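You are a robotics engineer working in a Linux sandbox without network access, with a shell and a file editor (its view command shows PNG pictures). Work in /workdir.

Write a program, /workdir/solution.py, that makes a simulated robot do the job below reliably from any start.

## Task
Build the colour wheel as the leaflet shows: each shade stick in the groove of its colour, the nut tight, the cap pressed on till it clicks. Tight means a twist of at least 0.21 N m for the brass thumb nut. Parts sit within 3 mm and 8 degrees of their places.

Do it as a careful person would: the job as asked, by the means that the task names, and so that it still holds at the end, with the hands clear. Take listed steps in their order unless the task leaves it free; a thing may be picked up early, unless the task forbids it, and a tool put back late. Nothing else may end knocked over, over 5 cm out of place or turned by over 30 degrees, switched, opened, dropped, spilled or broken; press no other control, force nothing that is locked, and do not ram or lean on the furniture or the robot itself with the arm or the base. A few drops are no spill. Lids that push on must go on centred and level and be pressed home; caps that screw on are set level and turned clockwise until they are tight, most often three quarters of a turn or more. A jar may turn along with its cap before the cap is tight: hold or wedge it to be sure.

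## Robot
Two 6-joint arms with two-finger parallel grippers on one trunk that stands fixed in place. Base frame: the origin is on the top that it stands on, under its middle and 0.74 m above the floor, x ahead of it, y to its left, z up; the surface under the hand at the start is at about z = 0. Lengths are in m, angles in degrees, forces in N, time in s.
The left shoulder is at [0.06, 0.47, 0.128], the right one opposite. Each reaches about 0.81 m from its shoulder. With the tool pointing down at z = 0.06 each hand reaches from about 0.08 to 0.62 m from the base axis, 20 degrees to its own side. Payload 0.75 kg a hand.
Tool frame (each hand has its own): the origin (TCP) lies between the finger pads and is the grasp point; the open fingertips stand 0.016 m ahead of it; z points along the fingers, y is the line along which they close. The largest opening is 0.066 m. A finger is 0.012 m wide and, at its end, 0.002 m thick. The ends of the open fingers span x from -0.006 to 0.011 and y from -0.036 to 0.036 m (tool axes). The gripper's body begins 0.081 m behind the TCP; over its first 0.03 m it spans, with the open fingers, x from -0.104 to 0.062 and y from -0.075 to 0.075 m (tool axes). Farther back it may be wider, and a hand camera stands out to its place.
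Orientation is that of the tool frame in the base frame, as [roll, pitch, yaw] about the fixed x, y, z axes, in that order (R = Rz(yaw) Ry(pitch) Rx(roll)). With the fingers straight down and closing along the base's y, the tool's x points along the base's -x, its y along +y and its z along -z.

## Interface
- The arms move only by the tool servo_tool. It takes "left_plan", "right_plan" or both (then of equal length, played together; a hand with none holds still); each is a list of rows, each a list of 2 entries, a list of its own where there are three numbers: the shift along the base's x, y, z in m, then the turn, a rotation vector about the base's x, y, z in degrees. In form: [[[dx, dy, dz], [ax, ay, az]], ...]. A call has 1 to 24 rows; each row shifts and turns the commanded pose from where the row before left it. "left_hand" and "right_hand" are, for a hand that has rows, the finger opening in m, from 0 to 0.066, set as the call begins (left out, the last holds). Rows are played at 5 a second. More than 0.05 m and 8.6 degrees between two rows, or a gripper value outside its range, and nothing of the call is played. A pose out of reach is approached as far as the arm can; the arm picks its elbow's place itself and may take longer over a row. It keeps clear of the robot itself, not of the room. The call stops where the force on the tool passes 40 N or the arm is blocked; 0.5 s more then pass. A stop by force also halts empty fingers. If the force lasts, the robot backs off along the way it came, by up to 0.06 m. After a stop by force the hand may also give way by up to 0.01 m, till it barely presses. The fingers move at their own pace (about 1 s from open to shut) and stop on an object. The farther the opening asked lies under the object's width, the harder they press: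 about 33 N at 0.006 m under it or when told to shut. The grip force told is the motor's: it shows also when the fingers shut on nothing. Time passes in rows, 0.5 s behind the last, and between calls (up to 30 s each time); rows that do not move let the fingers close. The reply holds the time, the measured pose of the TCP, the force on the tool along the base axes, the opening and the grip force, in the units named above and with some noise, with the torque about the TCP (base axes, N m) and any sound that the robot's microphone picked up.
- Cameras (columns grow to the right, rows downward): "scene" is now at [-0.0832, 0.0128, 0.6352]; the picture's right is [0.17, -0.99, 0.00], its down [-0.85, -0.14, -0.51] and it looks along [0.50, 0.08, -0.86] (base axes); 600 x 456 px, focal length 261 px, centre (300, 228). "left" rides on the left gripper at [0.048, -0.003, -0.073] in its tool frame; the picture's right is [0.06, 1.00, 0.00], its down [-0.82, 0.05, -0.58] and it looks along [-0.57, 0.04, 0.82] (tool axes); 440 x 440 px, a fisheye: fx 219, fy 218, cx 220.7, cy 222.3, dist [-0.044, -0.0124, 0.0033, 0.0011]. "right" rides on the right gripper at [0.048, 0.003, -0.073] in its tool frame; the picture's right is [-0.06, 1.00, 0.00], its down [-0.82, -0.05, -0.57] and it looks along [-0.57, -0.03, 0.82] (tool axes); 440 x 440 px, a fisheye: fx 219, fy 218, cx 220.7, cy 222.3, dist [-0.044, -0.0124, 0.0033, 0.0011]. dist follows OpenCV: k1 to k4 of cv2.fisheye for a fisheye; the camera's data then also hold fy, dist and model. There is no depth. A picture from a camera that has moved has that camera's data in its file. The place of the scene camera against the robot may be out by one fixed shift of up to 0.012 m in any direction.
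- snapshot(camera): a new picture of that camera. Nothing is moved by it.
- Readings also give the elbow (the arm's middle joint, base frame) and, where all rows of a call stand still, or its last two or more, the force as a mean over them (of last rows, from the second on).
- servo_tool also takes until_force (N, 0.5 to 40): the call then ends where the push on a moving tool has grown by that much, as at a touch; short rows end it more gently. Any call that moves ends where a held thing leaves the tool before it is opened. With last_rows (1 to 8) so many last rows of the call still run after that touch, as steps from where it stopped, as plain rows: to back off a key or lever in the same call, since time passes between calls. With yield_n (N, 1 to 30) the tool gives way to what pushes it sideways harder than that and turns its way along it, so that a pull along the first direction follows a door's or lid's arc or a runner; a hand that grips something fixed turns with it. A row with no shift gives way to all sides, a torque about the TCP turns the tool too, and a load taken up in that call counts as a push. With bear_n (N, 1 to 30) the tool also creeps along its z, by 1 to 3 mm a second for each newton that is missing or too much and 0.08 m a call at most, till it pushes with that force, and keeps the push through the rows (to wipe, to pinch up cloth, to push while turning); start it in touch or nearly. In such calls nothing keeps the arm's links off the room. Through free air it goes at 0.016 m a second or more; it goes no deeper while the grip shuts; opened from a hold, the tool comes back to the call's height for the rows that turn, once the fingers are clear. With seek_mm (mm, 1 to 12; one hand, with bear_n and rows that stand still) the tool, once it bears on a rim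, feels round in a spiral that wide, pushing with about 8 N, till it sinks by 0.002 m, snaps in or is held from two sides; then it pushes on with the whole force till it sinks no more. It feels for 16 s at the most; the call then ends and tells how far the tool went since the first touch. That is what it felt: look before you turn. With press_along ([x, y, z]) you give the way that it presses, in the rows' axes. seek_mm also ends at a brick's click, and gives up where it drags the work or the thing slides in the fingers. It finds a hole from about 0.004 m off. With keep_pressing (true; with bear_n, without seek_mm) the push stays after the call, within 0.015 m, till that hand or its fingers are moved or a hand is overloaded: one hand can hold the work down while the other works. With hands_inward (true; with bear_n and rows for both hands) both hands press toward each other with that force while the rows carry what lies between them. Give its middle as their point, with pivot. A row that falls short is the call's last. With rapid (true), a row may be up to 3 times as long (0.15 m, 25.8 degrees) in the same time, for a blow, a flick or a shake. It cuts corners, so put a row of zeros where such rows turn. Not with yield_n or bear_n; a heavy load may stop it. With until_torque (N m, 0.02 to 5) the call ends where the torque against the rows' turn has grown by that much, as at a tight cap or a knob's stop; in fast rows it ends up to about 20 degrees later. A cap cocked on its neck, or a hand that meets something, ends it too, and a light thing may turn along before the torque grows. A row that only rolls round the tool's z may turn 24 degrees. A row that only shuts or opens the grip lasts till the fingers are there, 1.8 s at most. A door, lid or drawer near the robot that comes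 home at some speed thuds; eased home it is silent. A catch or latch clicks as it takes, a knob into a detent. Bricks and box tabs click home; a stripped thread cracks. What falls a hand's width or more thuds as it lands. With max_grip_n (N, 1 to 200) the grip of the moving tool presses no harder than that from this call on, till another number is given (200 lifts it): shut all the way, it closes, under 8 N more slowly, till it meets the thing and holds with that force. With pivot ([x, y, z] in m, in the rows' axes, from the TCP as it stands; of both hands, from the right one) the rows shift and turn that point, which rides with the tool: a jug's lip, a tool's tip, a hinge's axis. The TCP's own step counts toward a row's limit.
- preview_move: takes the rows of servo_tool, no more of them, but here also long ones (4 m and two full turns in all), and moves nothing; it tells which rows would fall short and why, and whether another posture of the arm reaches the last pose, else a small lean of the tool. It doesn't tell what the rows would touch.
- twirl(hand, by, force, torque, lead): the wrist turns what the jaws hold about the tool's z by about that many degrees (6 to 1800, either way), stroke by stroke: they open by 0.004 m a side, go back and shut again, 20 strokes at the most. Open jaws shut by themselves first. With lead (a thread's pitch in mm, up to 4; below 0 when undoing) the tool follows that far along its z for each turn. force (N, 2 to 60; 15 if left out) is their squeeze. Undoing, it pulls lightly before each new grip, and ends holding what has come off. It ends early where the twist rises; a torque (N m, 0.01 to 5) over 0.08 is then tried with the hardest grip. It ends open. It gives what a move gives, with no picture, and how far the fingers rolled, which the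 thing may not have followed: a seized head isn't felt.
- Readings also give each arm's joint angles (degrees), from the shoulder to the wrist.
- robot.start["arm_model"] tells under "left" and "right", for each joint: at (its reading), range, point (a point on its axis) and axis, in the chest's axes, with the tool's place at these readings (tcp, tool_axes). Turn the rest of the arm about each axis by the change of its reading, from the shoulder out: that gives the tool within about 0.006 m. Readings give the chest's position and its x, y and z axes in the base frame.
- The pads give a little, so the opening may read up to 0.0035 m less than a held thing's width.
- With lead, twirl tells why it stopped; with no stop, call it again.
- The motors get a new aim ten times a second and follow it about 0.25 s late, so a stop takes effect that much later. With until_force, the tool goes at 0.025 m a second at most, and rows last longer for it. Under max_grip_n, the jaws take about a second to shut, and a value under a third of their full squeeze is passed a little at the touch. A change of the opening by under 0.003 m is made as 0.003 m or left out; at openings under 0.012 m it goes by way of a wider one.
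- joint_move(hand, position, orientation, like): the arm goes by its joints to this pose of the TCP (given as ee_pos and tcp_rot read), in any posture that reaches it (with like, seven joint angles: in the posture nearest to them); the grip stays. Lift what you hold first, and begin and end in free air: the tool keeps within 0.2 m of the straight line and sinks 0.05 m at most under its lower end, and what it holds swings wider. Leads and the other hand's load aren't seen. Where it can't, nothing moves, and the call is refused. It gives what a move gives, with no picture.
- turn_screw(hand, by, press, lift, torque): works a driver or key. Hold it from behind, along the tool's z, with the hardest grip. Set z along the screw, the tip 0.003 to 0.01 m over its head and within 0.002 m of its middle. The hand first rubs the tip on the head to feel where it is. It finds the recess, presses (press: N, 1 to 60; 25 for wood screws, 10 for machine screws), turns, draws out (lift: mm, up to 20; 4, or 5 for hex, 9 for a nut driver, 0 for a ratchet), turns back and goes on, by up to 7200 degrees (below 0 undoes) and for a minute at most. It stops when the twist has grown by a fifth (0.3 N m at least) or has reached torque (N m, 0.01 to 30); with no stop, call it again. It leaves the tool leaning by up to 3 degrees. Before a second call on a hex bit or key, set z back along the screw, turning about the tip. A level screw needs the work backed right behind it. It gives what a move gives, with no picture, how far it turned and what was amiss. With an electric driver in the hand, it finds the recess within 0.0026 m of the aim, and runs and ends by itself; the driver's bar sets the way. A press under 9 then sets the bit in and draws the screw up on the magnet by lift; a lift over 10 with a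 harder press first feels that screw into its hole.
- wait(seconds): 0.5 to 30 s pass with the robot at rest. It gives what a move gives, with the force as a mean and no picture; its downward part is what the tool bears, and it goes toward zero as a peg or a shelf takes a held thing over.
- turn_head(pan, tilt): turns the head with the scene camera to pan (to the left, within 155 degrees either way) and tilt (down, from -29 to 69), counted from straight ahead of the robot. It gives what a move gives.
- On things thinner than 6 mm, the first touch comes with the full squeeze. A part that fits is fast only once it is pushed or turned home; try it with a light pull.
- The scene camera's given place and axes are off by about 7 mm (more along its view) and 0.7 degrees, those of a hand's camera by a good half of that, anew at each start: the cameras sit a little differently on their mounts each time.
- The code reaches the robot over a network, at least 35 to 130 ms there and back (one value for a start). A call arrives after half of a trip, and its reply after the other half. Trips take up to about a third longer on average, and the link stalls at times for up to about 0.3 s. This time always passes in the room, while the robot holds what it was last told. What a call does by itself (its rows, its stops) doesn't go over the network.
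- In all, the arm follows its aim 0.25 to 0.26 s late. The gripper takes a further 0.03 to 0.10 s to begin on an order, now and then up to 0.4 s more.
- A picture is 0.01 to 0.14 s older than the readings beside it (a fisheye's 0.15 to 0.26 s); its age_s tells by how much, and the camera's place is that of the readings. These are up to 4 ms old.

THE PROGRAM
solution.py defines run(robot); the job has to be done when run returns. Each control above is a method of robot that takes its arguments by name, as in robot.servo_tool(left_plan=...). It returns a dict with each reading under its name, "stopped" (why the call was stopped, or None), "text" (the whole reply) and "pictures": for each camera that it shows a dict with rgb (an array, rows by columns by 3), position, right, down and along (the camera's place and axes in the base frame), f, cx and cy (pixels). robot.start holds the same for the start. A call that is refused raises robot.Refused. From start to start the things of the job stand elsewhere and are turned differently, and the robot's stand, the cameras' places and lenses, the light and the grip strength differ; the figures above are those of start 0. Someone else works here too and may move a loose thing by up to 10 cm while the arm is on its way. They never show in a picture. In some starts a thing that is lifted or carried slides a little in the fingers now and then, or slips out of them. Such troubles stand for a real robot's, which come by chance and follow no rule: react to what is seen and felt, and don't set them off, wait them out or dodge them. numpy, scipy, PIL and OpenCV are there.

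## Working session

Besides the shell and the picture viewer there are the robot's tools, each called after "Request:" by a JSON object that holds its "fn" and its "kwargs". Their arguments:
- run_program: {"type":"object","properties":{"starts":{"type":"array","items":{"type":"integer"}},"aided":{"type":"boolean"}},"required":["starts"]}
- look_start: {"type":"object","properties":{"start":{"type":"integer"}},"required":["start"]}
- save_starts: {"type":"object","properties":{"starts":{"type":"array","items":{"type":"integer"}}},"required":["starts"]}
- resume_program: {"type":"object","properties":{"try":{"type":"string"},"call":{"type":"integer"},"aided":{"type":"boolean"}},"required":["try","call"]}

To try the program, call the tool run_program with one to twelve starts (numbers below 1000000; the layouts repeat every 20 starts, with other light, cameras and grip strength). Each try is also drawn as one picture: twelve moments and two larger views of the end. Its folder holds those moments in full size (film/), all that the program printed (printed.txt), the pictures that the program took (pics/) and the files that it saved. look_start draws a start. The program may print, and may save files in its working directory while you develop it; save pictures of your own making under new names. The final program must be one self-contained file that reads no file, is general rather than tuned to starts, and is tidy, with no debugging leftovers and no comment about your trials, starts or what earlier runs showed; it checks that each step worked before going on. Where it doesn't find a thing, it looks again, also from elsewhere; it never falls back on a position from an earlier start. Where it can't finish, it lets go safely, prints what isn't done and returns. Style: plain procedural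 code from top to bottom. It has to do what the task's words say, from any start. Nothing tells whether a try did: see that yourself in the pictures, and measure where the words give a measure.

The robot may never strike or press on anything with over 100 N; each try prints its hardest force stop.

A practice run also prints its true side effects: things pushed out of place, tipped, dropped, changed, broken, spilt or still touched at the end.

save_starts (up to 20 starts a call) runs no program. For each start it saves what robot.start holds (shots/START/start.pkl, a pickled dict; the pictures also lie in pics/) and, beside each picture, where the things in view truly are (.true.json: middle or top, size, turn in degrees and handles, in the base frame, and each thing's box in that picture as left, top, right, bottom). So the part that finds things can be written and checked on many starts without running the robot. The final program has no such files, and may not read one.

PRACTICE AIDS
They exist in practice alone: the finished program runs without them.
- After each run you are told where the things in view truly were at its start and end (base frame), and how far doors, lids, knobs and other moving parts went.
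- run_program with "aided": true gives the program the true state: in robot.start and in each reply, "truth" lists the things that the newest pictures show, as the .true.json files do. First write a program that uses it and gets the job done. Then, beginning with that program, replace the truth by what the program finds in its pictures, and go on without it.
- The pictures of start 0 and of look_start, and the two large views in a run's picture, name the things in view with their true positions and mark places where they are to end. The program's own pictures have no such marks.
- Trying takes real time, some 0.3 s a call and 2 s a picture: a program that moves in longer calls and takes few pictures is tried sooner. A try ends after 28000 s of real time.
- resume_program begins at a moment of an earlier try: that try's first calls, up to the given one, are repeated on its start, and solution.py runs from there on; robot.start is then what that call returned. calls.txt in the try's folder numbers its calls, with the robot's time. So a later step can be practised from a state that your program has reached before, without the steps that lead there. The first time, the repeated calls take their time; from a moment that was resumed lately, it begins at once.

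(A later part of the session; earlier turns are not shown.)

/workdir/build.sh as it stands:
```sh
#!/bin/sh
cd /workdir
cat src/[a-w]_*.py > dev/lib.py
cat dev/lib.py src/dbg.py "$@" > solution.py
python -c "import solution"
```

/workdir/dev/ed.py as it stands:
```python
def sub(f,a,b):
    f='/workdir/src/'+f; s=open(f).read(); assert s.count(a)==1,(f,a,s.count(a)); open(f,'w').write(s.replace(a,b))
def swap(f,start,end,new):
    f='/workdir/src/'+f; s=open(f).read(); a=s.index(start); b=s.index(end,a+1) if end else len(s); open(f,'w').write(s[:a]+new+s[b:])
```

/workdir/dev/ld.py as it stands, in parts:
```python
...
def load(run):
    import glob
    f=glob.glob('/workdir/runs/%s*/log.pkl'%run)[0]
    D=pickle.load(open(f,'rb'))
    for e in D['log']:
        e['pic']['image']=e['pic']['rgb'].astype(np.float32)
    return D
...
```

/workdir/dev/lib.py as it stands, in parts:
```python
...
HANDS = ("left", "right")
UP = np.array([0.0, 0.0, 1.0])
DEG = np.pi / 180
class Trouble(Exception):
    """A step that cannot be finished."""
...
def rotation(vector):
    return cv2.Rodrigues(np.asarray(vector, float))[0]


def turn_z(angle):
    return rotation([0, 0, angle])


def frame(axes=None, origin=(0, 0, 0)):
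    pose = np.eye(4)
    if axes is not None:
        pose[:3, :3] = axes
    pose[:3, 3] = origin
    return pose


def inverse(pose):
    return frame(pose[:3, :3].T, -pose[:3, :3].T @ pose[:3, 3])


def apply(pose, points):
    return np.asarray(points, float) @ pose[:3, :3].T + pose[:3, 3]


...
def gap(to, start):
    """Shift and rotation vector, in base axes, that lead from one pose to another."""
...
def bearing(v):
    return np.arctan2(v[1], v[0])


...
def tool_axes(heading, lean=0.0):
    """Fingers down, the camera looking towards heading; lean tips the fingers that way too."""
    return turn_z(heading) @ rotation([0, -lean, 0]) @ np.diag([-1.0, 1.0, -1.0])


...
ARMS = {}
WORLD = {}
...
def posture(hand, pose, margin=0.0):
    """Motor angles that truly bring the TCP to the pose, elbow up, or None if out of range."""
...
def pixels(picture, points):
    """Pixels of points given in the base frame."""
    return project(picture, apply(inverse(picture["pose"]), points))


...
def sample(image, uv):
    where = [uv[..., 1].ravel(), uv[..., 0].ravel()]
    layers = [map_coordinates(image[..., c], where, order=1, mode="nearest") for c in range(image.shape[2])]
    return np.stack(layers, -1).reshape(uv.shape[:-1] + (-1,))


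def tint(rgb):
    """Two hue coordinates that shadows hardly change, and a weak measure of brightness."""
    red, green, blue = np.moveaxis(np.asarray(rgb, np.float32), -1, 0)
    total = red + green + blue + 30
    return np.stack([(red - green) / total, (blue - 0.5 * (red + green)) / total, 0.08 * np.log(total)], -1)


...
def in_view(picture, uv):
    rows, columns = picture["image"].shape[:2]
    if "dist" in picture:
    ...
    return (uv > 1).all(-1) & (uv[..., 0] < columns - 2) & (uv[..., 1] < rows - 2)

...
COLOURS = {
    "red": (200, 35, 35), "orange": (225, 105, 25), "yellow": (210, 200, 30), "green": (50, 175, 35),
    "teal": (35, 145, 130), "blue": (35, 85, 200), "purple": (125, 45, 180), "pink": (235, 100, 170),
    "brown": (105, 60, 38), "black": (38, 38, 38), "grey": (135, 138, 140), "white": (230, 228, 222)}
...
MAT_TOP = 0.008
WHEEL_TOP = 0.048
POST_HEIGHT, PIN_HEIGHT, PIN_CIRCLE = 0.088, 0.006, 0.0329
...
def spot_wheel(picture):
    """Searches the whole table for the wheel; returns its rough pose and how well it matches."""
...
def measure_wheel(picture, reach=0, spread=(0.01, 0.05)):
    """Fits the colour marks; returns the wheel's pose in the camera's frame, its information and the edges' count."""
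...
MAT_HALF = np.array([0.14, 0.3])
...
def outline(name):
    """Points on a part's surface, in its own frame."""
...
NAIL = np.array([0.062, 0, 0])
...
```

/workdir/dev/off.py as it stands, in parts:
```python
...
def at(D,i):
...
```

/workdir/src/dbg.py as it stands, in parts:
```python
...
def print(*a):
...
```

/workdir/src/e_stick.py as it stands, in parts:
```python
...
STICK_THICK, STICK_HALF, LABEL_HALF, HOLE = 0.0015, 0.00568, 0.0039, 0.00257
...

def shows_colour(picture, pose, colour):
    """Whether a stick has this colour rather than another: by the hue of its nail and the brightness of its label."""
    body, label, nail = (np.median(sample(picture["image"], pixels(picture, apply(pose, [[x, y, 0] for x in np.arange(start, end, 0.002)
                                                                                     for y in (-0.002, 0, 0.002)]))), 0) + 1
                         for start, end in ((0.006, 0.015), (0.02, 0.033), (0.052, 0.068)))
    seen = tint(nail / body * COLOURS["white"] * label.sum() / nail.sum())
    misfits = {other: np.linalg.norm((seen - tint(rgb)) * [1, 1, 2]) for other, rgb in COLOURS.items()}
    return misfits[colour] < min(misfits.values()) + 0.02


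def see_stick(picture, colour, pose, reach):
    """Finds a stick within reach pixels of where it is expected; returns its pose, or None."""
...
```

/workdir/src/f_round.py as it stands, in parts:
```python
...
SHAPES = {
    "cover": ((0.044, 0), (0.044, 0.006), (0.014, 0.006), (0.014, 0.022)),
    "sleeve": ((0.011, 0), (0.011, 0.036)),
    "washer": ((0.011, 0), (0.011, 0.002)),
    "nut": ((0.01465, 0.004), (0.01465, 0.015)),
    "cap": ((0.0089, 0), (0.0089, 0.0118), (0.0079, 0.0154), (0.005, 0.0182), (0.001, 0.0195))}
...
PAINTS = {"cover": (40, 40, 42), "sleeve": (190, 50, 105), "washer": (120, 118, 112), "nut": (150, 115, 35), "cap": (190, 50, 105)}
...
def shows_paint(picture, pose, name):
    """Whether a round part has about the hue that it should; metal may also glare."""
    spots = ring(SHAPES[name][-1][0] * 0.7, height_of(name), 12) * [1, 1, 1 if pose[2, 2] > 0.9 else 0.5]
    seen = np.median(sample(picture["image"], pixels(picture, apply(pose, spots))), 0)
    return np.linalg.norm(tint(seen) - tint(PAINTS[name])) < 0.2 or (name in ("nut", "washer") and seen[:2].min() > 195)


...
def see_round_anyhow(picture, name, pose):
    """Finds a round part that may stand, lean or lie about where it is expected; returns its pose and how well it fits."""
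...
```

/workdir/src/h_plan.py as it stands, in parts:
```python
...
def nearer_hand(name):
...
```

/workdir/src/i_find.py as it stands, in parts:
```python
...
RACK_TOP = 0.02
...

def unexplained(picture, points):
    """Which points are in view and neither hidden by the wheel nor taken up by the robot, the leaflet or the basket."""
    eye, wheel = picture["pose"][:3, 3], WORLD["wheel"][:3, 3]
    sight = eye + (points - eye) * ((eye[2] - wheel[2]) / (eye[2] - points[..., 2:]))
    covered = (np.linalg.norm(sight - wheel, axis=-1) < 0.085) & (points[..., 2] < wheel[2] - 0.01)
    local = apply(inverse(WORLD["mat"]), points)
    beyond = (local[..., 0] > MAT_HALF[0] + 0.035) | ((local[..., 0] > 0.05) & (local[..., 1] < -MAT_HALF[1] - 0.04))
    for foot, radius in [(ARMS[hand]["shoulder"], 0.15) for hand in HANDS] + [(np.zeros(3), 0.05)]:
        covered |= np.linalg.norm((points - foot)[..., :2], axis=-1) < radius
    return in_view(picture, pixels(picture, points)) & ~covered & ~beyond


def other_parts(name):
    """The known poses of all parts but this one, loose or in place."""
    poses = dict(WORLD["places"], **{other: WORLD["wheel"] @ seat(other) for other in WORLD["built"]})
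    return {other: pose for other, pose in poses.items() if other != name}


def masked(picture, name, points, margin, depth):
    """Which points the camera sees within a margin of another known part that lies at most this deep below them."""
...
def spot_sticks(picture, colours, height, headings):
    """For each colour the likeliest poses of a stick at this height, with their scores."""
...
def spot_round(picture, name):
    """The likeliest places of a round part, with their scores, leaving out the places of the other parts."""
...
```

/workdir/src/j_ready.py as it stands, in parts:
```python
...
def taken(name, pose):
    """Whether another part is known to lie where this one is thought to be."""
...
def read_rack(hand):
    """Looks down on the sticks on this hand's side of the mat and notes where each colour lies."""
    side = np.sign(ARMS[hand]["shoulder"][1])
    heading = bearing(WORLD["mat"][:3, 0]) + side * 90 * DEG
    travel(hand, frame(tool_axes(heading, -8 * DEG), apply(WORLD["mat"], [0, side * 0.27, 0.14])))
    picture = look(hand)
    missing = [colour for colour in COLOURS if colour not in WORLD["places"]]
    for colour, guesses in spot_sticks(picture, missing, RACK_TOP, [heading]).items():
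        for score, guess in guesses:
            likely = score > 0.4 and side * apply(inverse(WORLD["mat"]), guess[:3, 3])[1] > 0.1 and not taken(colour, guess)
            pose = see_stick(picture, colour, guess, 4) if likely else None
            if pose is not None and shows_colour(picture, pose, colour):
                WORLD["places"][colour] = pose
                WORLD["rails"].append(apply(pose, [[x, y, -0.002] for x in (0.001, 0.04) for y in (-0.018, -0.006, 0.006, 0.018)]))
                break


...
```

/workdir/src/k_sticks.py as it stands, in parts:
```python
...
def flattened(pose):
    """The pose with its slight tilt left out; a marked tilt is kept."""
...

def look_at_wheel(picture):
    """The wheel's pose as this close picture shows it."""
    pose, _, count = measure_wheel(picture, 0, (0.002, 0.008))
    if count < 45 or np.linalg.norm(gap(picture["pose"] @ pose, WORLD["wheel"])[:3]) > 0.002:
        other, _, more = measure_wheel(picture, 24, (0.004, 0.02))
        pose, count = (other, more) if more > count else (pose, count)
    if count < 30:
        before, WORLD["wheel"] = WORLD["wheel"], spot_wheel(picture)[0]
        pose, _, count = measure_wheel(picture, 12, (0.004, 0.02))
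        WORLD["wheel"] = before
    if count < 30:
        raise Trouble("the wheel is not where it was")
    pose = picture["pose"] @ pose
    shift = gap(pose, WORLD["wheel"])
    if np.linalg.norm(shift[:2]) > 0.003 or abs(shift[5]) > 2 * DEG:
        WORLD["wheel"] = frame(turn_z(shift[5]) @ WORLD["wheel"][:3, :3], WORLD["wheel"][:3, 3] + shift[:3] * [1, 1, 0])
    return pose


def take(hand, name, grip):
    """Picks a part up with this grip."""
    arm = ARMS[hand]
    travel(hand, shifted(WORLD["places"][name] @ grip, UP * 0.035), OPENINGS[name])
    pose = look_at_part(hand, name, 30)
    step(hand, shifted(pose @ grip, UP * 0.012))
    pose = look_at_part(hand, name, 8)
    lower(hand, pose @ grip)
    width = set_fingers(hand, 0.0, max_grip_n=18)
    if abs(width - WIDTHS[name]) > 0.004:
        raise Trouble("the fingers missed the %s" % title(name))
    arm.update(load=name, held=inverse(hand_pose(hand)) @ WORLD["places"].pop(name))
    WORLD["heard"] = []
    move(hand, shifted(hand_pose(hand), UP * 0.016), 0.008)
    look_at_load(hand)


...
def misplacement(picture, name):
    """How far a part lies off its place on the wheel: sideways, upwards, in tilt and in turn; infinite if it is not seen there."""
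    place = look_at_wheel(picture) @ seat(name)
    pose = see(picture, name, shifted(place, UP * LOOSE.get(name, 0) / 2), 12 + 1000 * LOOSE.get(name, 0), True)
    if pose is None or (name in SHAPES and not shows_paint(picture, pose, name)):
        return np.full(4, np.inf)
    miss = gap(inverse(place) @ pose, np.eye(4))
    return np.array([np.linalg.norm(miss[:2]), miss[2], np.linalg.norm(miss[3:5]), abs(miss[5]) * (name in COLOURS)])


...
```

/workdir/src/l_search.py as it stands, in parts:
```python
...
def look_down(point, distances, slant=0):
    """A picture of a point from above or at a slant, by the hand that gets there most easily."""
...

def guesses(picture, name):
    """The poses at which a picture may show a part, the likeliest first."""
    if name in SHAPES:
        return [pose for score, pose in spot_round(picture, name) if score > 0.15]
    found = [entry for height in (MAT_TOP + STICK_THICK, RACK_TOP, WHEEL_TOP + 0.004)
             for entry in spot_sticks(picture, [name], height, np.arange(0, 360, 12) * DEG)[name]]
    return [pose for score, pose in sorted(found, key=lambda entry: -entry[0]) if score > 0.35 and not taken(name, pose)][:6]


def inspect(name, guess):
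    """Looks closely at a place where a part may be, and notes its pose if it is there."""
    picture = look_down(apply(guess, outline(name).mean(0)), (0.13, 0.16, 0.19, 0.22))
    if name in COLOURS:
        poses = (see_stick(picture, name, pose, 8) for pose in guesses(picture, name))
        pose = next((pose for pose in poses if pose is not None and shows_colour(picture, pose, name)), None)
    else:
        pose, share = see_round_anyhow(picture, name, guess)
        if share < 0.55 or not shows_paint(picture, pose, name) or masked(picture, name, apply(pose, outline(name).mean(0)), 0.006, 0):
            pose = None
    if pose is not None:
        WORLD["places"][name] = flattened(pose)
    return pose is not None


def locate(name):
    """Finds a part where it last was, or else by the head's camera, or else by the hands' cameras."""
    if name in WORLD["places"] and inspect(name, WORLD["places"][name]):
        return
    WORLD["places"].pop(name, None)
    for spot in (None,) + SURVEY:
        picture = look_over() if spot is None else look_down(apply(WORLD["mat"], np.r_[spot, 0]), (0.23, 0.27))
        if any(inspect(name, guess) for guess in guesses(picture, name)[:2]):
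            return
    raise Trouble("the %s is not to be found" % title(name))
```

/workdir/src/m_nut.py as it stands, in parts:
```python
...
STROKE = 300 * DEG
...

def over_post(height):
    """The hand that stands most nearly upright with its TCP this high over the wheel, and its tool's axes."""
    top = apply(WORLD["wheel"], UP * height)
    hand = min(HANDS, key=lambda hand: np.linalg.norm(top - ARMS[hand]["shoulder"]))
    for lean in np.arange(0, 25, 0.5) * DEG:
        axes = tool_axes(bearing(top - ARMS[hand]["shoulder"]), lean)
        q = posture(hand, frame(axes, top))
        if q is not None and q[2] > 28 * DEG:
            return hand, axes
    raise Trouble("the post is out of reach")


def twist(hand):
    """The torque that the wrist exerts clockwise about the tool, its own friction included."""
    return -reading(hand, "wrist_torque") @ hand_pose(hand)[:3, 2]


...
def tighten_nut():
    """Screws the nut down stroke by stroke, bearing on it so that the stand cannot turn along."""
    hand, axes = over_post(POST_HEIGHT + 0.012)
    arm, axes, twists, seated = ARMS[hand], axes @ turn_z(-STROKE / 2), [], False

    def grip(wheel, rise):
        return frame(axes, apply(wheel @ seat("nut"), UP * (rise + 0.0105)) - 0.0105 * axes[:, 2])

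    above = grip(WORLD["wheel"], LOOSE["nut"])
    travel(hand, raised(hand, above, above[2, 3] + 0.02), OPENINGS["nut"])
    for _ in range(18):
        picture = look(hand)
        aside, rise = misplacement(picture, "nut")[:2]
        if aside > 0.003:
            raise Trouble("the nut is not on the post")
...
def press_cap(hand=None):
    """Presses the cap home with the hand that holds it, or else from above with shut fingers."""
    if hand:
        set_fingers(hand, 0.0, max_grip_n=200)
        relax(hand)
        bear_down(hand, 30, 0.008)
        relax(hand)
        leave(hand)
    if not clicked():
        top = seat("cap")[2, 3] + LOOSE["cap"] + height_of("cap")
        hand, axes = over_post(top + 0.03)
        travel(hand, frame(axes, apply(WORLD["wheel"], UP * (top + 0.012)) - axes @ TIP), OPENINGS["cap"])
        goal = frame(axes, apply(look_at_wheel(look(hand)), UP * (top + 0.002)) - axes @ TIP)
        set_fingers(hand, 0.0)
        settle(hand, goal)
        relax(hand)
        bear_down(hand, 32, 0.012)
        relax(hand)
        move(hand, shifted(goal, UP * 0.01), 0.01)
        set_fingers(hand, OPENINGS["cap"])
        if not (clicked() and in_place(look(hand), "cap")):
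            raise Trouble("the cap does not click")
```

View /tmp/a.png

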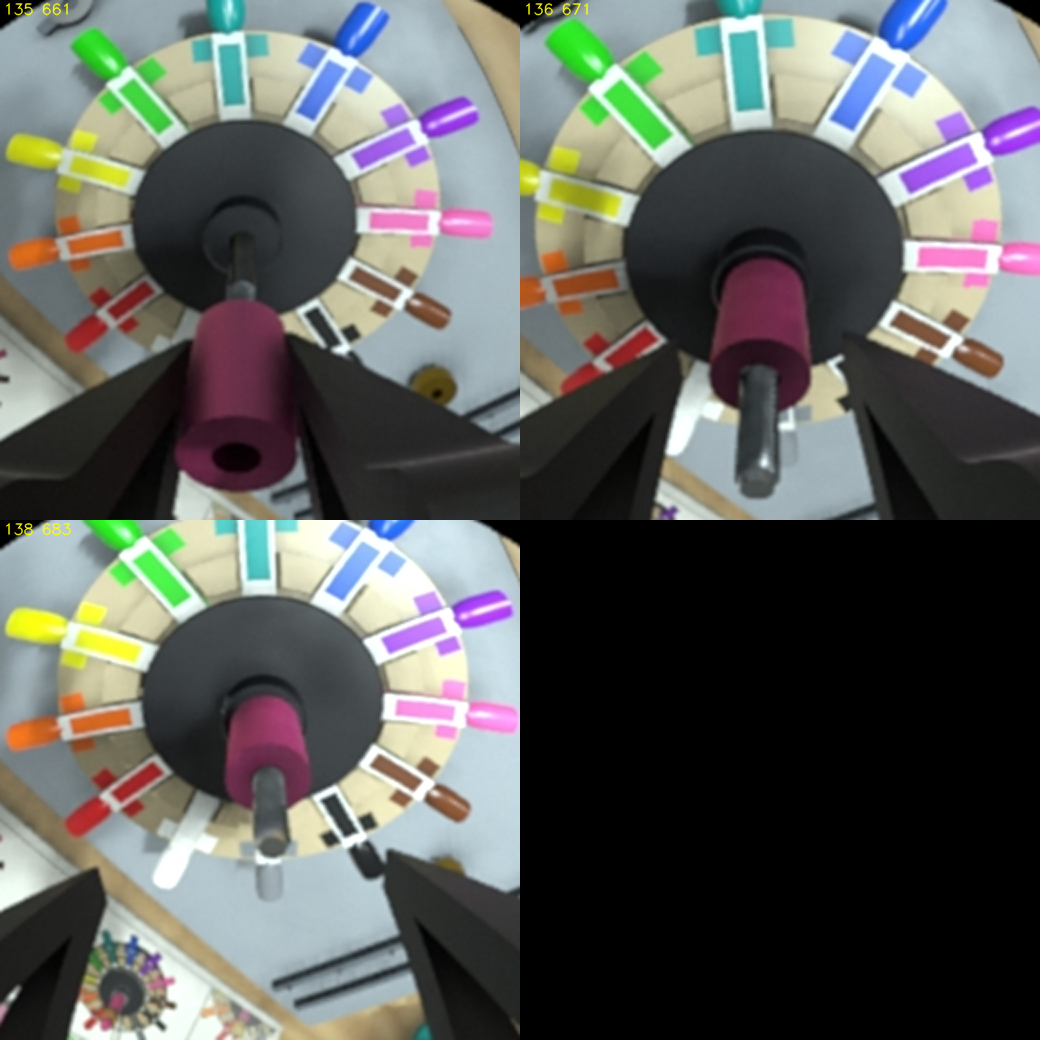

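```bash
cd /workdir && python - <<'E'
import sys; sys.path.insert(0,'dev')
from ed import *
sub('f_round.py','''    return np.linalg.norm(tint(seen) - tint(PAINTS[name])) < 0.2 or (name in ("nut", "washer") and seen[:2].min() > 195)''',
'''    lit = seen * np.clip(sum(PAINTS[name]) / (seen.sum() + 1), 1, 3)
    return np.linalg.norm(tint(lit) - tint(PAINTS[name])) < 0.2 or (name in ("nut", "washer") and seen[:2].min() > 195)''')
sub('f_round.py','"""Whether a round part has about the hue that it should; metal may also glare."""','"""Whether a round part has about the hue that it should, in light or shade; metal may also glare."""')
sub('e_stick.py','''def shows_colour(picture, pose, colour):''','''def shows_white_nail(picture, pose):
    """Whether a stick's nail is brighter than what lies beside it; that tells the white stick from other white strips."""
    nail, left, right = (np.median(sample(picture["image"], pixels(picture, apply(pose, [[x, y, 0] for x in np.arange(0.054, 0.069, 0.002)]))).min(1))
                         for y in (0, 0.012, -0.012))
    return nail > 1.25 * min(left, right)


def shows_colour(picture, pose, colour):''')
sub('e_stick.py','''    return misfits[colour] < min(misfits.values()) + 0.02''','''    return misfits[colour] < min(misfits.values()) + 0.02 and (colour != "white" or shows_white_nail(picture, pose))''')
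sub('j_ready.py','''            if pose is not None and shows_colour(picture, pose, colour):''','''            if pose is not None and shows_colour(picture, pose, colour) and not taken(colour, pose):''')
sub('k_sticks.py','''    if pose is None or (name in SHAPES and not shows_paint(picture, pose, name)):''','''    if pose is None or (name in SHAPES and not shows_paint(picture, pose, name)) or (name == "white" and not shows_white_nail(picture, pose)):''')
swap('k_sticks.py','def look_at_wheel','def take(','''def look_at_wheel(picture):
    """The wheel's pose as this close picture shows it; a marked shift, turn or tilt is noted for later."""
    pose, _, count = measure_wheel(picture, 0, (0.002, 0.008))
    if count < 45 or np.linalg.norm(gap(picture["pose"] @ pose, WORLD["wheel"]) * np.repeat([1, 0.15], 3)) > 0.002:
        other, _, more = measure_wheel(picture, 24, (0.004, 0.03))
        pose, count = (other, more) if more > count else (pose, count)
    if count < 30:
        before, WORLD["wheel"] = WORLD["wheel"], spot_wheel(picture)[0]
        pose, _, count = measure_wheel(picture, 12, (0.004, 0.03))
        WORLD["wheel"] = before
    if count < 30:
        raise Trouble("the wheel is not where it was")
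    pose = picture["pose"] @ pose
    shift = gap(pose, WORLD["wheel"])
    if np.linalg.norm(shift[3:5]) > DEG and count > 55:
        WORLD["wheel"] = pose
    elif np.linalg.norm(shift[:2]) > 0.003 or abs(shift[5]) > 2 * DEG:
        WORLD["wheel"] = frame(turn_z(shift[5]) @ WORLD["wheel"][:3, :3], WORLD["wheel"][:3, 3] + shift[:3] * [1, 1, 0])
    return pose


''')
swap('i_find.py','def unexplained','def other_parts','''def off_limits(points):
    """Which points lie where the leaflet, the basket or the robot's feet are."""
    local = apply(inverse(WORLD["mat"]), points)
    barred = (local[..., 0] > MAT_HALF[0] + 0.035) | ((local[..., 0] > 0.05) & (local[..., 1] < -MAT_HALF[1] - 0.04))
    for foot, radius in [(ARMS[hand]["shoulder"], 0.15) for hand in HANDS] + [(np.zeros(3), 0.05)]:
        barred |= np.linalg.norm((points - foot)[..., :2], axis=-1) < radius
    return barred


def unexplained(picture, points):
    """Which points are well in view, not hidden by the wheel and not off limits."""
    eye, wheel = picture["pose"][:3, 3], WORLD["wheel"][:3, 3]
    sight = eye + (points - eye) * ((eye[2] - wheel[2]) / (eye[2] - points[..., 2:]))
    covered = (np.linalg.norm(sight - wheel, axis=-1) < 0.085) & (points[..., 2] < wheel[2] - 0.01)
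    steep = np.linalg.norm((points - eye)[..., :2], axis=-1) < 1.5 * eye[2]
    return in_view(picture, pixels(picture, points)) & steep & ~covered & ~off_limits(points)


''')
swap('l_search.py','def guesses','def locate','''def guesses(picture, name):
    """The poses at which a picture may show a part, the likeliest first."""
    if name in SHAPES:
        return [pose for score, pose in spot_round(picture, name) if score > 0.15]
    found = [entry for height in (MAT_TOP + STICK_THICK, RACK_TOP, WHEEL_TOP + 0.004)
             for entry in spot_sticks(picture, [name], height, np.arange(0, 360, 12) * DEG)[name]]
    return [pose for score, pose in sorted(found, key=lambda entry: -entry[0])
            if score > 0.35 and not taken(name, pose) and not off_limits(apply(pose, [[0, 0, 0], NAIL])).any()][:6]


def inspect(name, guess):
    """Looks closely at a place where a part may be, and notes its pose if it is there."""
    picture = look_down(apply(guess, outline(name).mean(0)), (0.13, 0.16, 0.19, 0.22))
    if name in COLOURS:
        poses = (see_stick(picture, name, pose, 30 if pose is guess else 8) for pose in [guess] + guesses(picture, name))
        pose = next((pose for pose in poses if pose is not None and shows_colour(picture, pose, name) and not taken(name, pose)), None)
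    else:
        pose, share = see_round_anyhow(picture, name, guess)
        if share < 0.55 or not shows_paint(picture, pose, name) or masked(picture, name, apply(pose, outline(name).mean(0)), 0.006, 0):
            pose = None
    if pose is not None:
        WORLD["places"][name] = flattened(pose)
    return pose is not None


''')
E
./build.sh; cd dev; python - <<'E'
from off import *
D=load('039_start105'); p=at(D,123)
print([(g[:3,3].round(3),round(bearing(g[:3,0])/DEG)) for g in guesses(p,'white')])
g=frame(turn_z(96*DEG),[.3574,.1632,.02]); T=see_stick(p,'white',g,30); print(shows_colour(p,T,'white'))
for r in ('039_start111',):
    D=load(r)
    for i,e in enumerate(D['log']):
        if e['time']>870 and e['time']<1070 and e['camera']!='scene':
            p=at(D,i); W=WORLD['wheel']
            try: T=look_at_wheel(p)
            except Trouble: continue
            print(i,round(e['time']),(T[:3,3]*1e3).round(1),(T[:2,2]/DEG).round(1),(W[:2,2]/DEG).round(1),(apply(T,UP*.088)*1e3).round(1))
E
```

```text
[(array([0.49, 0.15, 0.02]), -24), (array([0.48, 0.16, 0.05]), -24), (array([0.45, 0.17, 0.05]), -24), (array([0.46, 0.12, 0.05]), -48), (array([0.38, 0.19, 0.01]), 0), (array([0.21, 0.04, 0.05]), 24)]
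True
149 880 [173.9  -7.   46.3] [-7.7 -0.1] [-4.8  0.6] [162.   -7.1 133.5]
150 907 [172.8  -6.9  46.1] [-7.6 -0. ] [-4.8  0.9] [161.1  -6.9 133.3]
151 936 [172.3  -6.5  46.1] [-7.7  0. ] [-4.8  0.9] [160.5  -6.5 133.3]
153 952 [172.   -5.3  46.1] [-7.7  0.1] [-4.8  0.9] [160.1  -5.1 133.3]
154 958 [172.6  -6.6  45.6] [-6.8  0.5] [-4.8  0.9] [162.1  -5.9 133. ]
155 988 [170.4  -5.4  45.8] [-7.4 -0. ] [-4.8  0.9] [159.1  -5.4 133.1]
156 1000 [170.1  -5.5  45.7] [-7.4  0.1] [-4.7  1.2] [158.7  -5.3 133. ]
157 1028 [169.7  -5.3  45.8] [-7.2 -0. ] [-4.7  1.2] [158.5  -5.4 133.1]
162 1066 [169.5  -4.   46.1] [-6.   0.5] [-4.7  1.2] [160.3  -3.3 133.6]
163 1066 [169.3  -4.1  45.8] [-7.3 -0. ] [-4.7  1.2] [158.   -4.1 133. ]
164 1068 [169.3  -4.1  46. ] [-6.2  0.5] [-4.7  1.2] [159.8  -3.3 133.5]
```

```bash
cd /workdir && python - <<'E'
import sys; sys.path.insert(0,'dev')
from ed import *
swap('m_nut.py','def over_post','def twist(','''def over_post(hand, height):
    """The tool's axes that run most nearly along the post with the TCP this high over the wheel."""
    top, tilt = apply(WORLD["wheel"], UP * height), rotation(np.cross(UP, WORLD["wheel"][:3, 2]))
    for lean in np.arange(0, 25, 0.5) * DEG:
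        axes = tilt @ tool_axes(bearing(top - ARMS[hand]["shoulder"]), lean)
        q = posture(hand, frame(axes, top))
        if q is not None and q[2] > 28 * DEG:
            return axes
    raise Trouble("the post is out of reach")


''')
sub('m_nut.py','''    hand, axes = over_post(POST_HEIGHT + 0.012)
    arm, axes, twists, seated = ARMS[hand], axes @ turn_z(-STROKE / 2), [], False

    def grip(wheel, rise):
''','''    hand = nearer_hand("nut")
    arm, twists, seated = ARMS[hand], [], False

    def grip(wheel, rise):
        axes = over_post(hand, POST_HEIGHT + 0.012) @ turn_z(-STROKE / 2)
''')
sub('m_nut.py','''        hand, axes = over_post(top + 0.03)
''','''        hand = nearer_hand("cap")
        axes = over_post(hand, top + 0.03)
''')
E
./build.sh; grep -n "def nearer_hand" -A4 src/h_plan.py
```

```text
130:def nearer_hand(name):
131-    place = apply(WORLD["wheel"] @ seat(name), NAIL * (name in COLOURS))
132-    return min(HANDS, key=lambda hand: np.linalg.norm(place - ARMS[hand]["shoulder"]))
133-
134-
```

Request:
{"fn": "run_program", "kwargs": {"starts": [101,103,104,106,107,109,110,131]}}

```text
start 101: the program ran to its end; ended at 1065 s after 804 calls; force stops 0; side effects: none; picture: runs/040_start101/film.png
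truly, at the start (base frame, m): wheel stand middle [0.365, -0.002, 0.071], turned -90.0 degrees; red shade stick middle [0.387, 0.25, 0.019], turned 90.0 degrees; orange shade stick middle [0.431, -0.229, 0.019], turned -90.0 degrees; yellow shade stick middle [0.255, 0.25, 0.019], turned 90.0 degrees; green shade stick middle [0.299, -0.229, 0.019], turned -90.0 degrees; teal shade stick middle [0.475, 0.25, 0.019], turned 90.0 degrees; blue shade stick middle [0.343, -0.229, 0.019], turned -90.0 degrees; purple shade stick middle [0.299, 0.25, 0.019], turned 90.0 degrees; pink shade stick middle [0.475, -0.229, 0.019], turned -90.0 degrees; brown shade stick middle [0.255, -0.229, 0.019], turned -90.0 degrees; black shade stick middle [0.431, 0.25, 0.019], turned 90.0 degrees; grey shade stick middle [0.387, -0.229, 0.019], turned -90.0 degrees; white shade stick middle [0.343, 0.25, 0.019], turned 90.0 degrees; black wheel cover middle [0.435, 0.145, 0.019], turned -90.0 degrees; pink grip sleeve middle [0.494, -0.089, 0.026], turned -123.0 degrees; wide washer middle [0.365, -0.14, 0.017], turned -90.0 degrees
truly, at the end (base frame, m): wheel stand middle [0.366, -0.003, 0.071], turned -91.0 degrees; red shade stick middle [0.432, -0.003, 0.048], turned 0.0 degrees; orange shade stick middle [0.422, -0.037, 0.048], turned -31.0 degrees; yellow shade stick middle [0.398, -0.061, 0.048], turned -61.0 degrees; green shade stick middle [0.364, -0.069, 0.048], turned -92.0 degrees; teal shade stick middle [0.331, -0.06, 0.048], turned -120.0 degrees; blue shade stick middle [0.307, -0.036, 0.048], turned -151.0 degrees; purple shade stick middle [0.299, -0.002, 0.048], turned 179.0 degrees; pink shade stick middle [0.308, 0.031, 0.048], turned 149.0 degrees;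 brown shade stick middle [0.333, 0.055, 0.048], turned 119.0 degrees; black shade stick middle [0.367, 0.063, 0.048], turned 89.0 degrees; grey shade stick middle [0.4, 0.054, 0.048], turned 59.0 degrees; white shade stick middle [0.423, 0.029, 0.048], turned 29.0 degrees; black wheel cover middle [0.365, -0.003, 0.059], turned -116.0 degrees; pink grip sleeve middle [0.366, -0.003, 0.088], turned -121.0 degrees; wide washer middle [0.365, -0.003, 0.107], turned -30.0 degrees
[969] The nut took a twist of 0.35 N m.

start 103: the program ran to its end; ended at 723 s after 506 calls; force stops 1, the hardest at 40 N; side effects: none; picture: runs/040_start103/film.png
truly, at the start (base frame, m): wheel stand middle [0.283, -0.021, 0.071], turned 86.0 degrees; red shade stick middle [0.287, 0.25, 0.019], turned 90.0 degrees; orange shade stick middle [0.331, -0.23, 0.019], turned -90.0 degrees; yellow shade stick middle [0.155, 0.25, 0.019], turned 90.0 degrees; green shade stick middle [0.199, -0.23, 0.019], turned -90.0 degrees; teal shade stick middle [0.375, 0.25, 0.019], turned 90.0 degrees; blue shade stick middle [0.243, -0.23, 0.019], turned -90.0 degrees; purple shade stick middle [0.199, 0.25, 0.019], turned 90.0 degrees; pink shade stick middle [0.375, -0.23, 0.019], turned -90.0 degrees; brown shade stick middle [0.155, -0.23, 0.019], turned -90.0 degrees; black shade stick middle [0.331, 0.25, 0.019], turned 90.0 degrees; grey shade stick middle [0.287, -0.23, 0.019], turned -90.0 degrees; white shade stick middle [0.243, 0.25, 0.019], turned 90.0 degrees; black wheel cover middle [0.326, 0.129, 0.019], turned -8.0 degrees; pink grip sleeve middle [0.362, -0.155, 0.026], turned 178.0 degrees; wide washer middle [0.265, -0.14, 0.017], turned -90.0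 degrees
truly, at the end (base frame, m): wheel stand middle [0.283, -0.021, 0.071], turned 87.0 degrees; red shade stick middle [0.217, -0.017, 0.048], turned 176.0 degrees; orange shade stick middle [0.227, 0.015, 0.048], turned 147.0 degrees; yellow shade stick middle [0.253, 0.039, 0.048], turned 118.0 degrees; green shade stick middle [0.287, 0.045, 0.048], turned 87.0 degrees; teal shade stick middle [0.32, 0.035, 0.048], turned 57.0 degrees; blue shade stick middle [0.342, 0.009, 0.048], turned 27.0 degrees; purple shade stick middle [0.349, -0.025, 0.048], turned -3.0 degrees; pink shade stick middle [0.338, -0.058, 0.048], turned -33.0 degrees; brown shade stick middle [0.312, -0.081, 0.048], turned -64.0 degrees; black shade stick middle [0.28, -0.088, 0.048], turned -92.0 degrees; grey shade stick middle [0.247, -0.077, 0.048], turned -123.0 degrees; white shade stick middle [0.223, -0.051, 0.048], turned -154.0 degrees; black wheel cover middle [0.283, -0.021, 0.06], turned -99.0 degrees; pink grip sleeve middle [0.362, -0.155, 0.026], turned 178.0 degrees; wide washer middle [0.265, -0.14, 0.017], turned -90.0 degrees
[596] Trouble with the cover: the left hand finds no clear way.
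[598] Trouble with the cover: the left hand finds no clear way.
[603] Trouble with the cover: the left hand finds no clear way.
[612] Trouble with the cover: the left hand finds no clear way.
[622] Trouble with the cover: the left hand finds no clear way.
[706] Trouble with the cover: stopped (left hand): the force on the tool passed its limit at 40 N (the readings are from after the stop).
[714] Trouble with the cover: no hand gets a view.
[718] Trouble with the cover: no hand gets a view.
[718] Stopped: the cover could not be put in its place. Not done: cover, sleeve, washer, nut, cap.

start 104: the program ran to its end; ended at 1064 s after 765 calls; force stops 0; side effects: none; picture: runs/040_start104/film.png
truly, at the start (base frame, m): wheel stand middle [0.234, 0.044, 0.071], turned -4.0 degrees; red shade stick middle [0.337, 0.25, 0.019], turned 90.0 degrees; orange shade stick middle [0.381, -0.23, 0.019], turned -90.0 degrees; yellow shade stick middle [0.205, 0.25, 0.019], turned 90.0 degrees; green shade stick middle [0.249, -0.23, 0.019], turned -90.0 degrees; teal shade stick middle [0.425, 0.25, 0.019], turned 90.0 degrees; blue shade stick middle [0.293, -0.23, 0.019], turned -90.0 degrees; purple shade stick middle [0.249, 0.25, 0.019], turned 90.0 degrees; pink shade stick middle [0.425, -0.23, 0.019], turned -90.0 degrees; brown shade stick middle [0.205, -0.23, 0.019], turned -90.0 degrees; black shade stick middle [0.381, 0.25, 0.019], turned 90.0 degrees; grey shade stick middle [0.337, -0.23, 0.019], turned -90.0 degrees; white shade stick middle [0.293, 0.25, 0.019], turned 90.0 degrees; black wheel cover middle [0.408, 0.134, 0.019], turned -20.0 degrees; pink grip sleeve middle [0.429, 0.037, 0.026], turned -41.0 degrees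; wide washer middle [0.315, -0.14, 0.017], turned -90.0 degrees
truly, at the end (base frame, m): wheel stand middle [0.235, 0.043, 0.071], turned -4.0 degrees; red shade stick middle [0.24, 0.11, 0.048], turned 86.0 degrees; orange shade stick middle [0.273, 0.098, 0.048], turned 56.0 degrees; yellow shade stick middle [0.295, 0.071, 0.048], turned 26.0 degrees; green shade stick middle [0.302, 0.038, 0.048], turned -4.0 degrees; teal shade stick middle [0.29, 0.005, 0.048], turned -34.0 degrees; blue shade stick middle [0.264, -0.017, 0.048], turned -64.0 degrees; purple shade stick middle [0.23, -0.023, 0.048], turned -94.0 degrees; pink shade stick middle [0.198, -0.012, 0.048], turned -124.0 degrees; brown shade stick middle [0.175, 0.014, 0.048], turned -154.0 degrees; black shade stick middle [0.169, 0.048, 0.048], turned 176.0 degrees; grey shade stick middle [0.181, 0.08, 0.048], turned 146.0 degrees; white shade stick middle [0.206, 0.103, 0.048], turned 116.0 degrees; black wheel cover middle [0.235, 0.043, 0.059], turned -57.0 degrees; pink grip sleeve middle [0.235, 0.043, 0.088], turned -46.0 degrees; wide washer middle [0.235, 0.043, 0.107], turned -37.0 degrees
[556] Trouble with the white stick: the white stick is not seen in its place.
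[1011] The nut took a twist of 0.38 N m.

start 106: the program ran to its end; ended at 1152 s after 786 calls; force stops 1, the hardest at 52 N; side effects: none; picture: runs/040_start106/film.png
truly, at the start (base frame, m): wheel stand middle [0.265, -0.052, 0.071], turned -90.0 degrees; red shade stick middle [0.287, 0.2, 0.019], turned 90.0 degrees; orange shade stick middle [0.331, -0.28, 0.019], turned -90.0 degrees; yellow shade stick middle [0.155, 0.2, 0.019], turned 90.0 degrees; green shade stick middle [0.199, -0.28, 0.019], turned -90.0 degrees; teal shade stick middle [0.375, 0.2, 0.019], turned 90.0 degrees; blue shade stick middle [0.243, -0.28, 0.019], turned -90.0 degrees; purple shade stick middle [0.199, 0.2, 0.019], turned 90.0 degrees; pink shade stick middle [0.375, -0.28, 0.019], turned -90.0 degrees; brown shade stick middle [0.155, -0.28, 0.019], turned -90.0 degrees; black shade stick middle [0.331, 0.2, 0.019], turned 90.0 degrees; grey shade stick middle [0.287, -0.28, 0.019], turned -90.0 degrees; white shade stick middle [0.243, 0.2, 0.019], turned 90.0 degrees; black wheel cover middle [0.335, 0.095, 0.019], turned -90.0 degrees; pink grip sleeve middle [0.421, -0.163, 0.018], turned -38.0 degrees; wide washer middle [0.265, -0.19, 0.017], turned -90.0 degrees
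truly, at the end (base frame, m): wheel stand middle [0.265, -0.052, 0.071], turned -90.0 degrees; red shade stick middle [0.332, -0.053, 0.048], turned 0.0 degrees; orange shade stick middle [0.322, -0.086, 0.048], turned -31.0 degrees; yellow shade stick middle [0.298, -0.11, 0.048], turned -60.0 degrees; green shade stick middle [0.264, -0.119, 0.048], turned -90.0 degrees; teal shade stick middle [0.231, -0.109, 0.048], turned -120.0 degrees; blue shade stick middle [0.207, -0.085, 0.048], turned -150.0 degrees; purple shade stick middle [0.199, -0.051, 0.048], turned 179.0 degrees; pink shade stick middle [0.208, -0.018, 0.048], turned 150.0 degrees; brown shade stick middle [0.233, 0.006, 0.048], turned 120.0 degrees; black shade stick middle [0.266, 0.014, 0.048], turned 89.0 degrees; grey shade stick middle [0.299, 0.005, 0.048], turned 60.0 degrees; white shade stick middle [0.323, -0.02, 0.048], turned 30.0 degrees; black wheel cover middle [0.265, -0.053, 0.059], turned 88.0 degrees; pink grip sleeve middle [0.265, -0.053, 0.088], turned 96.0 degrees; wide washer middle [0.265, -0.052, 0.107], turned -10.0 degrees
[632] Trouble with the cover: stopped (left hand): the force on the tool passed its limit at 52 N (the readings are from after the stop).
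[1032] The nut took a twist of 0.36 N m.

start 107: the program ran to its end; ended at 1012 s after 713 calls; force stops 0; side effects: none; picture: runs/040_start107/film.png
truly, at the start (base frame, m): wheel stand middle [0.193, 0.003, 0.071], turned 75.0 degrees; red shade stick middle [0.337, 0.25, 0.019], turned 90.0 degrees; orange shade stick middle [0.381, -0.229, 0.019], turned -90.0 degrees; yellow shade stick middle [0.205, 0.25, 0.019], turned 90.0 degrees; green shade stick middle [0.249, -0.229, 0.019], turned -90.0 degrees; teal shade stick middle [0.425, 0.25, 0.019], turned 90.0 degrees; blue shade stick middle [0.293, -0.229, 0.019], turned -90.0 degrees; purple shade stick middle [0.249, 0.25, 0.019], turned 90.0 degrees; pink shade stick middle [0.425, -0.229, 0.019], turned -90.0 degrees; brown shade stick middle [0.205, -0.229, 0.019], turned -90.0 degrees; black shade stick middle [0.381, 0.25, 0.019], turned 90.0 degrees; grey shade stick middle [0.337, -0.229, 0.019], turned -90.0 degrees; white shade stick middle [0.293, 0.25, 0.019], turned 90.0 degrees; black wheel cover middle [0.392, 0.061, 0.019], turned 30.0 degrees; pink grip sleeve middle [0.361, -0.095, 0.026], turned 68.0 degrees; wide washer middle [0.315, -0.14, 0.017], turned -90.0 degrees
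truly, at the end (base frame, m): wheel stand middle [0.195, 0.002, 0.071], turned 68.0 degrees; red shade stick middle [0.134, 0.028, 0.048], turned 158.0 degrees; orange shade stick middle [0.155, 0.055, 0.048], turned 128.0 degrees; yellow shade stick middle [0.187, 0.068, 0.048], turned 98.0 degrees; green shade stick middle [0.221, 0.064, 0.048], turned 68.0 degrees; teal shade stick middle [0.248, 0.043, 0.048], turned 38.0 degrees; blue shade stick middle [0.261, 0.011, 0.048], turned 8.0 degrees; purple shade stick middle [0.257, -0.023, 0.048], turned -22.0 degrees; pink shade stick middle [0.236, -0.05, 0.048], turned -52.0 degrees; brown shade stick middle [0.204, -0.064, 0.048], turned -82.0 degrees; black shade stick middle [0.17, -0.059, 0.048], turned -112.0 degrees; grey shade stick middle [0.143, -0.037, 0.048], turned -142.0 degrees; white shade stick middle [0.13, -0.006, 0.048], turned -172.0 degrees; black wheel cover middle [0.196, 0.002, 0.059], turned -59.0 degrees; pink grip sleeve middle [0.195, 0.002, 0.088], turned 72.0 degrees; wide washer middle [0.195, 0.002, 0.107], turned -25.0 degrees
[956] The nut took a twist of 0.33 N m.

start 109: the program ran to its end; ended at 1192 s after 812 calls; force stops 0; side effects: none; picture: runs/040_start109/film.png
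truly, at the start (base frame, m): wheel stand middle [0.365, -0.052, 0.071], turned -90.0 degrees; red shade stick middle [0.387, 0.2, 0.019], turned 90.0 degrees; orange shade stick middle [0.431, -0.279, 0.019], turned -90.0 degrees; yellow shade stick middle [0.255, 0.2, 0.019], turned 90.0 degrees; green shade stick middle [0.299, -0.279, 0.019], turned -90.0 degrees; teal shade stick middle [0.475, 0.2, 0.019], turned 90.0 degrees; blue shade stick middle [0.343, -0.279, 0.019], turned -90.0 degrees; purple shade stick middle [0.299, 0.2, 0.019], turned 90.0 degrees; pink shade stick middle [0.475, -0.279, 0.019], turned -90.0 degrees; brown shade stick middle [0.255, -0.279, 0.019], turned -90.0 degrees; black shade stick middle [0.431, 0.2, 0.019], turned 90.0 degrees; grey shade stick middle [0.387, -0.279, 0.019], turned -90.0 degrees; white shade stick middle [0.343, 0.2, 0.019], turned 90.0 degrees; black wheel cover middle [0.435, 0.095, 0.019], turned -90.0 degrees; pink grip sleeve middle [0.503, -0.164, 0.026], turned 37.0 degrees; wide washer middle [0.365, -0.19, 0.017], turned -90.0 degrees
truly, at the end (base frame, m): wheel stand middle [0.365, -0.05, 0.071], turned -92.0 degrees; red shade stick middle [0.431, -0.052, 0.048], turned -2.0 degrees; orange shade stick middle [0.421, -0.086, 0.048], turned -33.0 degrees; yellow shade stick middle [0.396, -0.109, 0.048], turned -62.0 degrees; green shade stick middle [0.362, -0.116, 0.048], turned -92.0 degrees; teal shade stick middle [0.329, -0.106, 0.048], turned -122.0 degrees; blue shade stick middle [0.306, -0.081, 0.048], turned -152.0 degrees; purple shade stick middle [0.298, -0.047, 0.048], turned 178.0 degrees; pink shade stick middle [0.309, -0.014, 0.048], turned 148.0 degrees; brown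 shade stick middle [0.334, 0.009, 0.048], turned 118.0 degrees; black shade stick middle [0.367, 0.016, 0.048], turned 88.0 degrees; grey shade stick middle [0.4, 0.006, 0.048], turned 57.0 degrees; white shade stick middle [0.423, -0.019, 0.048], turned 28.0 degrees; black wheel cover middle [0.365, -0.05, 0.059], turned -123.0 degrees; pink grip sleeve middle [0.365, -0.05, 0.088], turned 3.0 degrees; wide washer middle [0.364, -0.05, 0.107], turned -33.0 degrees
[805] Trouble with the sleeve: the sleeve is not seen in its place.
[1128] The nut took a twist of 0.36 N m.

start 110: the program ran to its end; ended at 965 s after 702 calls; force stops 0; side effects: none; picture: runs/040_start110/film.png
truly, at the start (base frame, m): wheel stand middle [0.267, -0.024, 0.071], turned 158.0 degrees; red shade stick middle [0.387, 0.2, 0.019], turned 90.0 degrees; orange shade stick middle [0.431, -0.279, 0.019], turned -90.0 degrees; yellow shade stick middle [0.255, 0.2, 0.019], turned 90.0 degrees; green shade stick middle [0.299, -0.279, 0.019], turned -90.0 degrees; teal shade stick middle [0.475, 0.2, 0.019], turned 90.0 degrees; blue shade stick middle [0.343, -0.279, 0.019], turned -90.0 degrees; purple shade stick middle [0.299, 0.2, 0.019], turned 90.0 degrees; pink shade stick middle [0.475, -0.279, 0.019], turned -90.0 degrees; brown shade stick middle [0.255, -0.279, 0.019], turned -90.0 degrees; black shade stick middle [0.431, 0.2, 0.019], turned 90.0 degrees; grey shade stick middle [0.387, -0.279, 0.019], turned -90.0 degrees; white shade stick middle [0.343, 0.2, 0.019], turned 90.0 degrees; black wheel cover middle [0.435, 0.095, 0.019], turned -90.0 degrees; pink grip sleeve middle [0.472, 0.024, 0.026], turned 103.0 degrees; wide washer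 middle [0.365, -0.19, 0.017], turned -90.0 degrees
truly, at the end (base frame, m): wheel stand middle [0.267, -0.023, 0.071], turned 158.0 degrees; red shade stick middle [0.242, -0.084, 0.048], turned -113.0 degrees; orange shade stick middle [0.215, -0.064, 0.048], turned -142.0 degrees; yellow shade stick middle [0.201, -0.032, 0.048], turned -172.0 degrees; green shade stick middle [0.206, 0.002, 0.048], turned 158.0 degrees; teal shade stick middle [0.226, 0.03, 0.048], turned 128.0 degrees; blue shade stick middle [0.258, 0.043, 0.048], turned 97.0 degrees; purple shade stick middle [0.293, 0.038, 0.048], turned 68.0 degrees; pink shade stick middle [0.32, 0.017, 0.048], turned 38.0 degrees; brown shade stick middle [0.333, -0.014, 0.048], turned 8.0 degrees; black shade stick middle [0.329, -0.048, 0.048], turned -22.0 degrees; grey shade stick middle [0.308, -0.076, 0.048], turned -52.0 degrees; white shade stick middle [0.276, -0.089, 0.048], turned -83.0 degrees; black wheel cover middle [0.268, -0.023, 0.059], turned 127.0 degrees; pink grip sleeve middle [0.267, -0.023, 0.088], turned 81.0 degrees; wide washer middle [0.268, -0.023, 0.107], turned -24.0 degrees
[922] The nut took a twist of 0.37 N m.

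start 131: the program ran to its end; ended at 1048 s after 715 calls; force stops 0; side effects: none; picture: runs/040_start131/film.png
truly, at the start (base frame, m): wheel stand middle [0.178, -0.008, 0.07], turned 13.0 degrees; red shade stick middle [0.337, 0.25, 0.019], turned 90.0 degrees; orange shade stick middle [0.381, -0.229, 0.019], turned -90.0 degrees; yellow shade stick middle [0.205, 0.25, 0.019], turned 90.0 degrees; green shade stick middle [0.249, -0.229, 0.019], turned -90.0 degrees; teal shade stick middle [0.425, 0.25, 0.019], turned 90.0 degrees; blue shade stick middle [0.293, -0.229, 0.019], turned -90.0 degrees; purple shade stick middle [0.249, 0.25, 0.019], turned 90.0 degrees; pink shade stick middle [0.425, -0.229, 0.019], turned -90.0 degrees; brown shade stick middle [0.205, -0.229, 0.019], turned -90.0 degrees; black shade stick middle [0.381, 0.25, 0.019], turned 90.0 degrees; grey shade stick middle [0.337, -0.229, 0.019], turned -90.0 degrees; white shade stick middle [0.293, 0.25, 0.019], turned 90.0 degrees; black wheel cover middle [0.385, 0.145, 0.019], turned -90.0 degrees; pink grip sleeve middle [0.402, -0.025, 0.026], turned 142.0 degrees; wide washer middle [0.315, -0.14, 0.017], turned -90.0 degrees
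truly, at the end (base frame, m): wheel stand middle [0.165, -0.002, 0.068], turned 6.0 degrees; red shade stick middle [0.16, 0.064, 0.045], turned 97.0 degrees; orange shade stick middle [0.194, 0.058, 0.049], turned 68.0 degrees; yellow shade stick middle [0.221, 0.037, 0.052], turned 38.0 degrees; green shade stick middle [0.233, 0.005, 0.054], turned 6.0 degrees; teal shade stick middle [0.228, -0.029, 0.053], turned -24.0 degrees; blue shade stick middle [0.206, -0.056, 0.051], turned -56.0 degrees; purple shade stick middle [0.174, -0.068, 0.046], turned -84.0 degrees; pink shade stick middle [0.141, -0.063, 0.042], turned -114.0 degrees; brown shade stick middle [0.114, -0.041, 0.039], turned -144.0 degrees; black shade stick middle [0.103, -0.009, 0.037], turned -174.0 degrees; grey shade stick middle [0.107, 0.025, 0.038], turned 157.0 degrees; white shade stick middle [0.129, 0.052, 0.041], turned 126.0 degrees; black wheel cover middle [0.166, -0.002, 0.057], turned -55.0 degrees; pink grip sleeve middle [0.162, -0.002, 0.085], turned 172.0 degrees; brass thumb nut middle [0.159, -0.002, 0.112], turned -126.0 degrees
[990] The nut took a twist of 0.36 N m.
```

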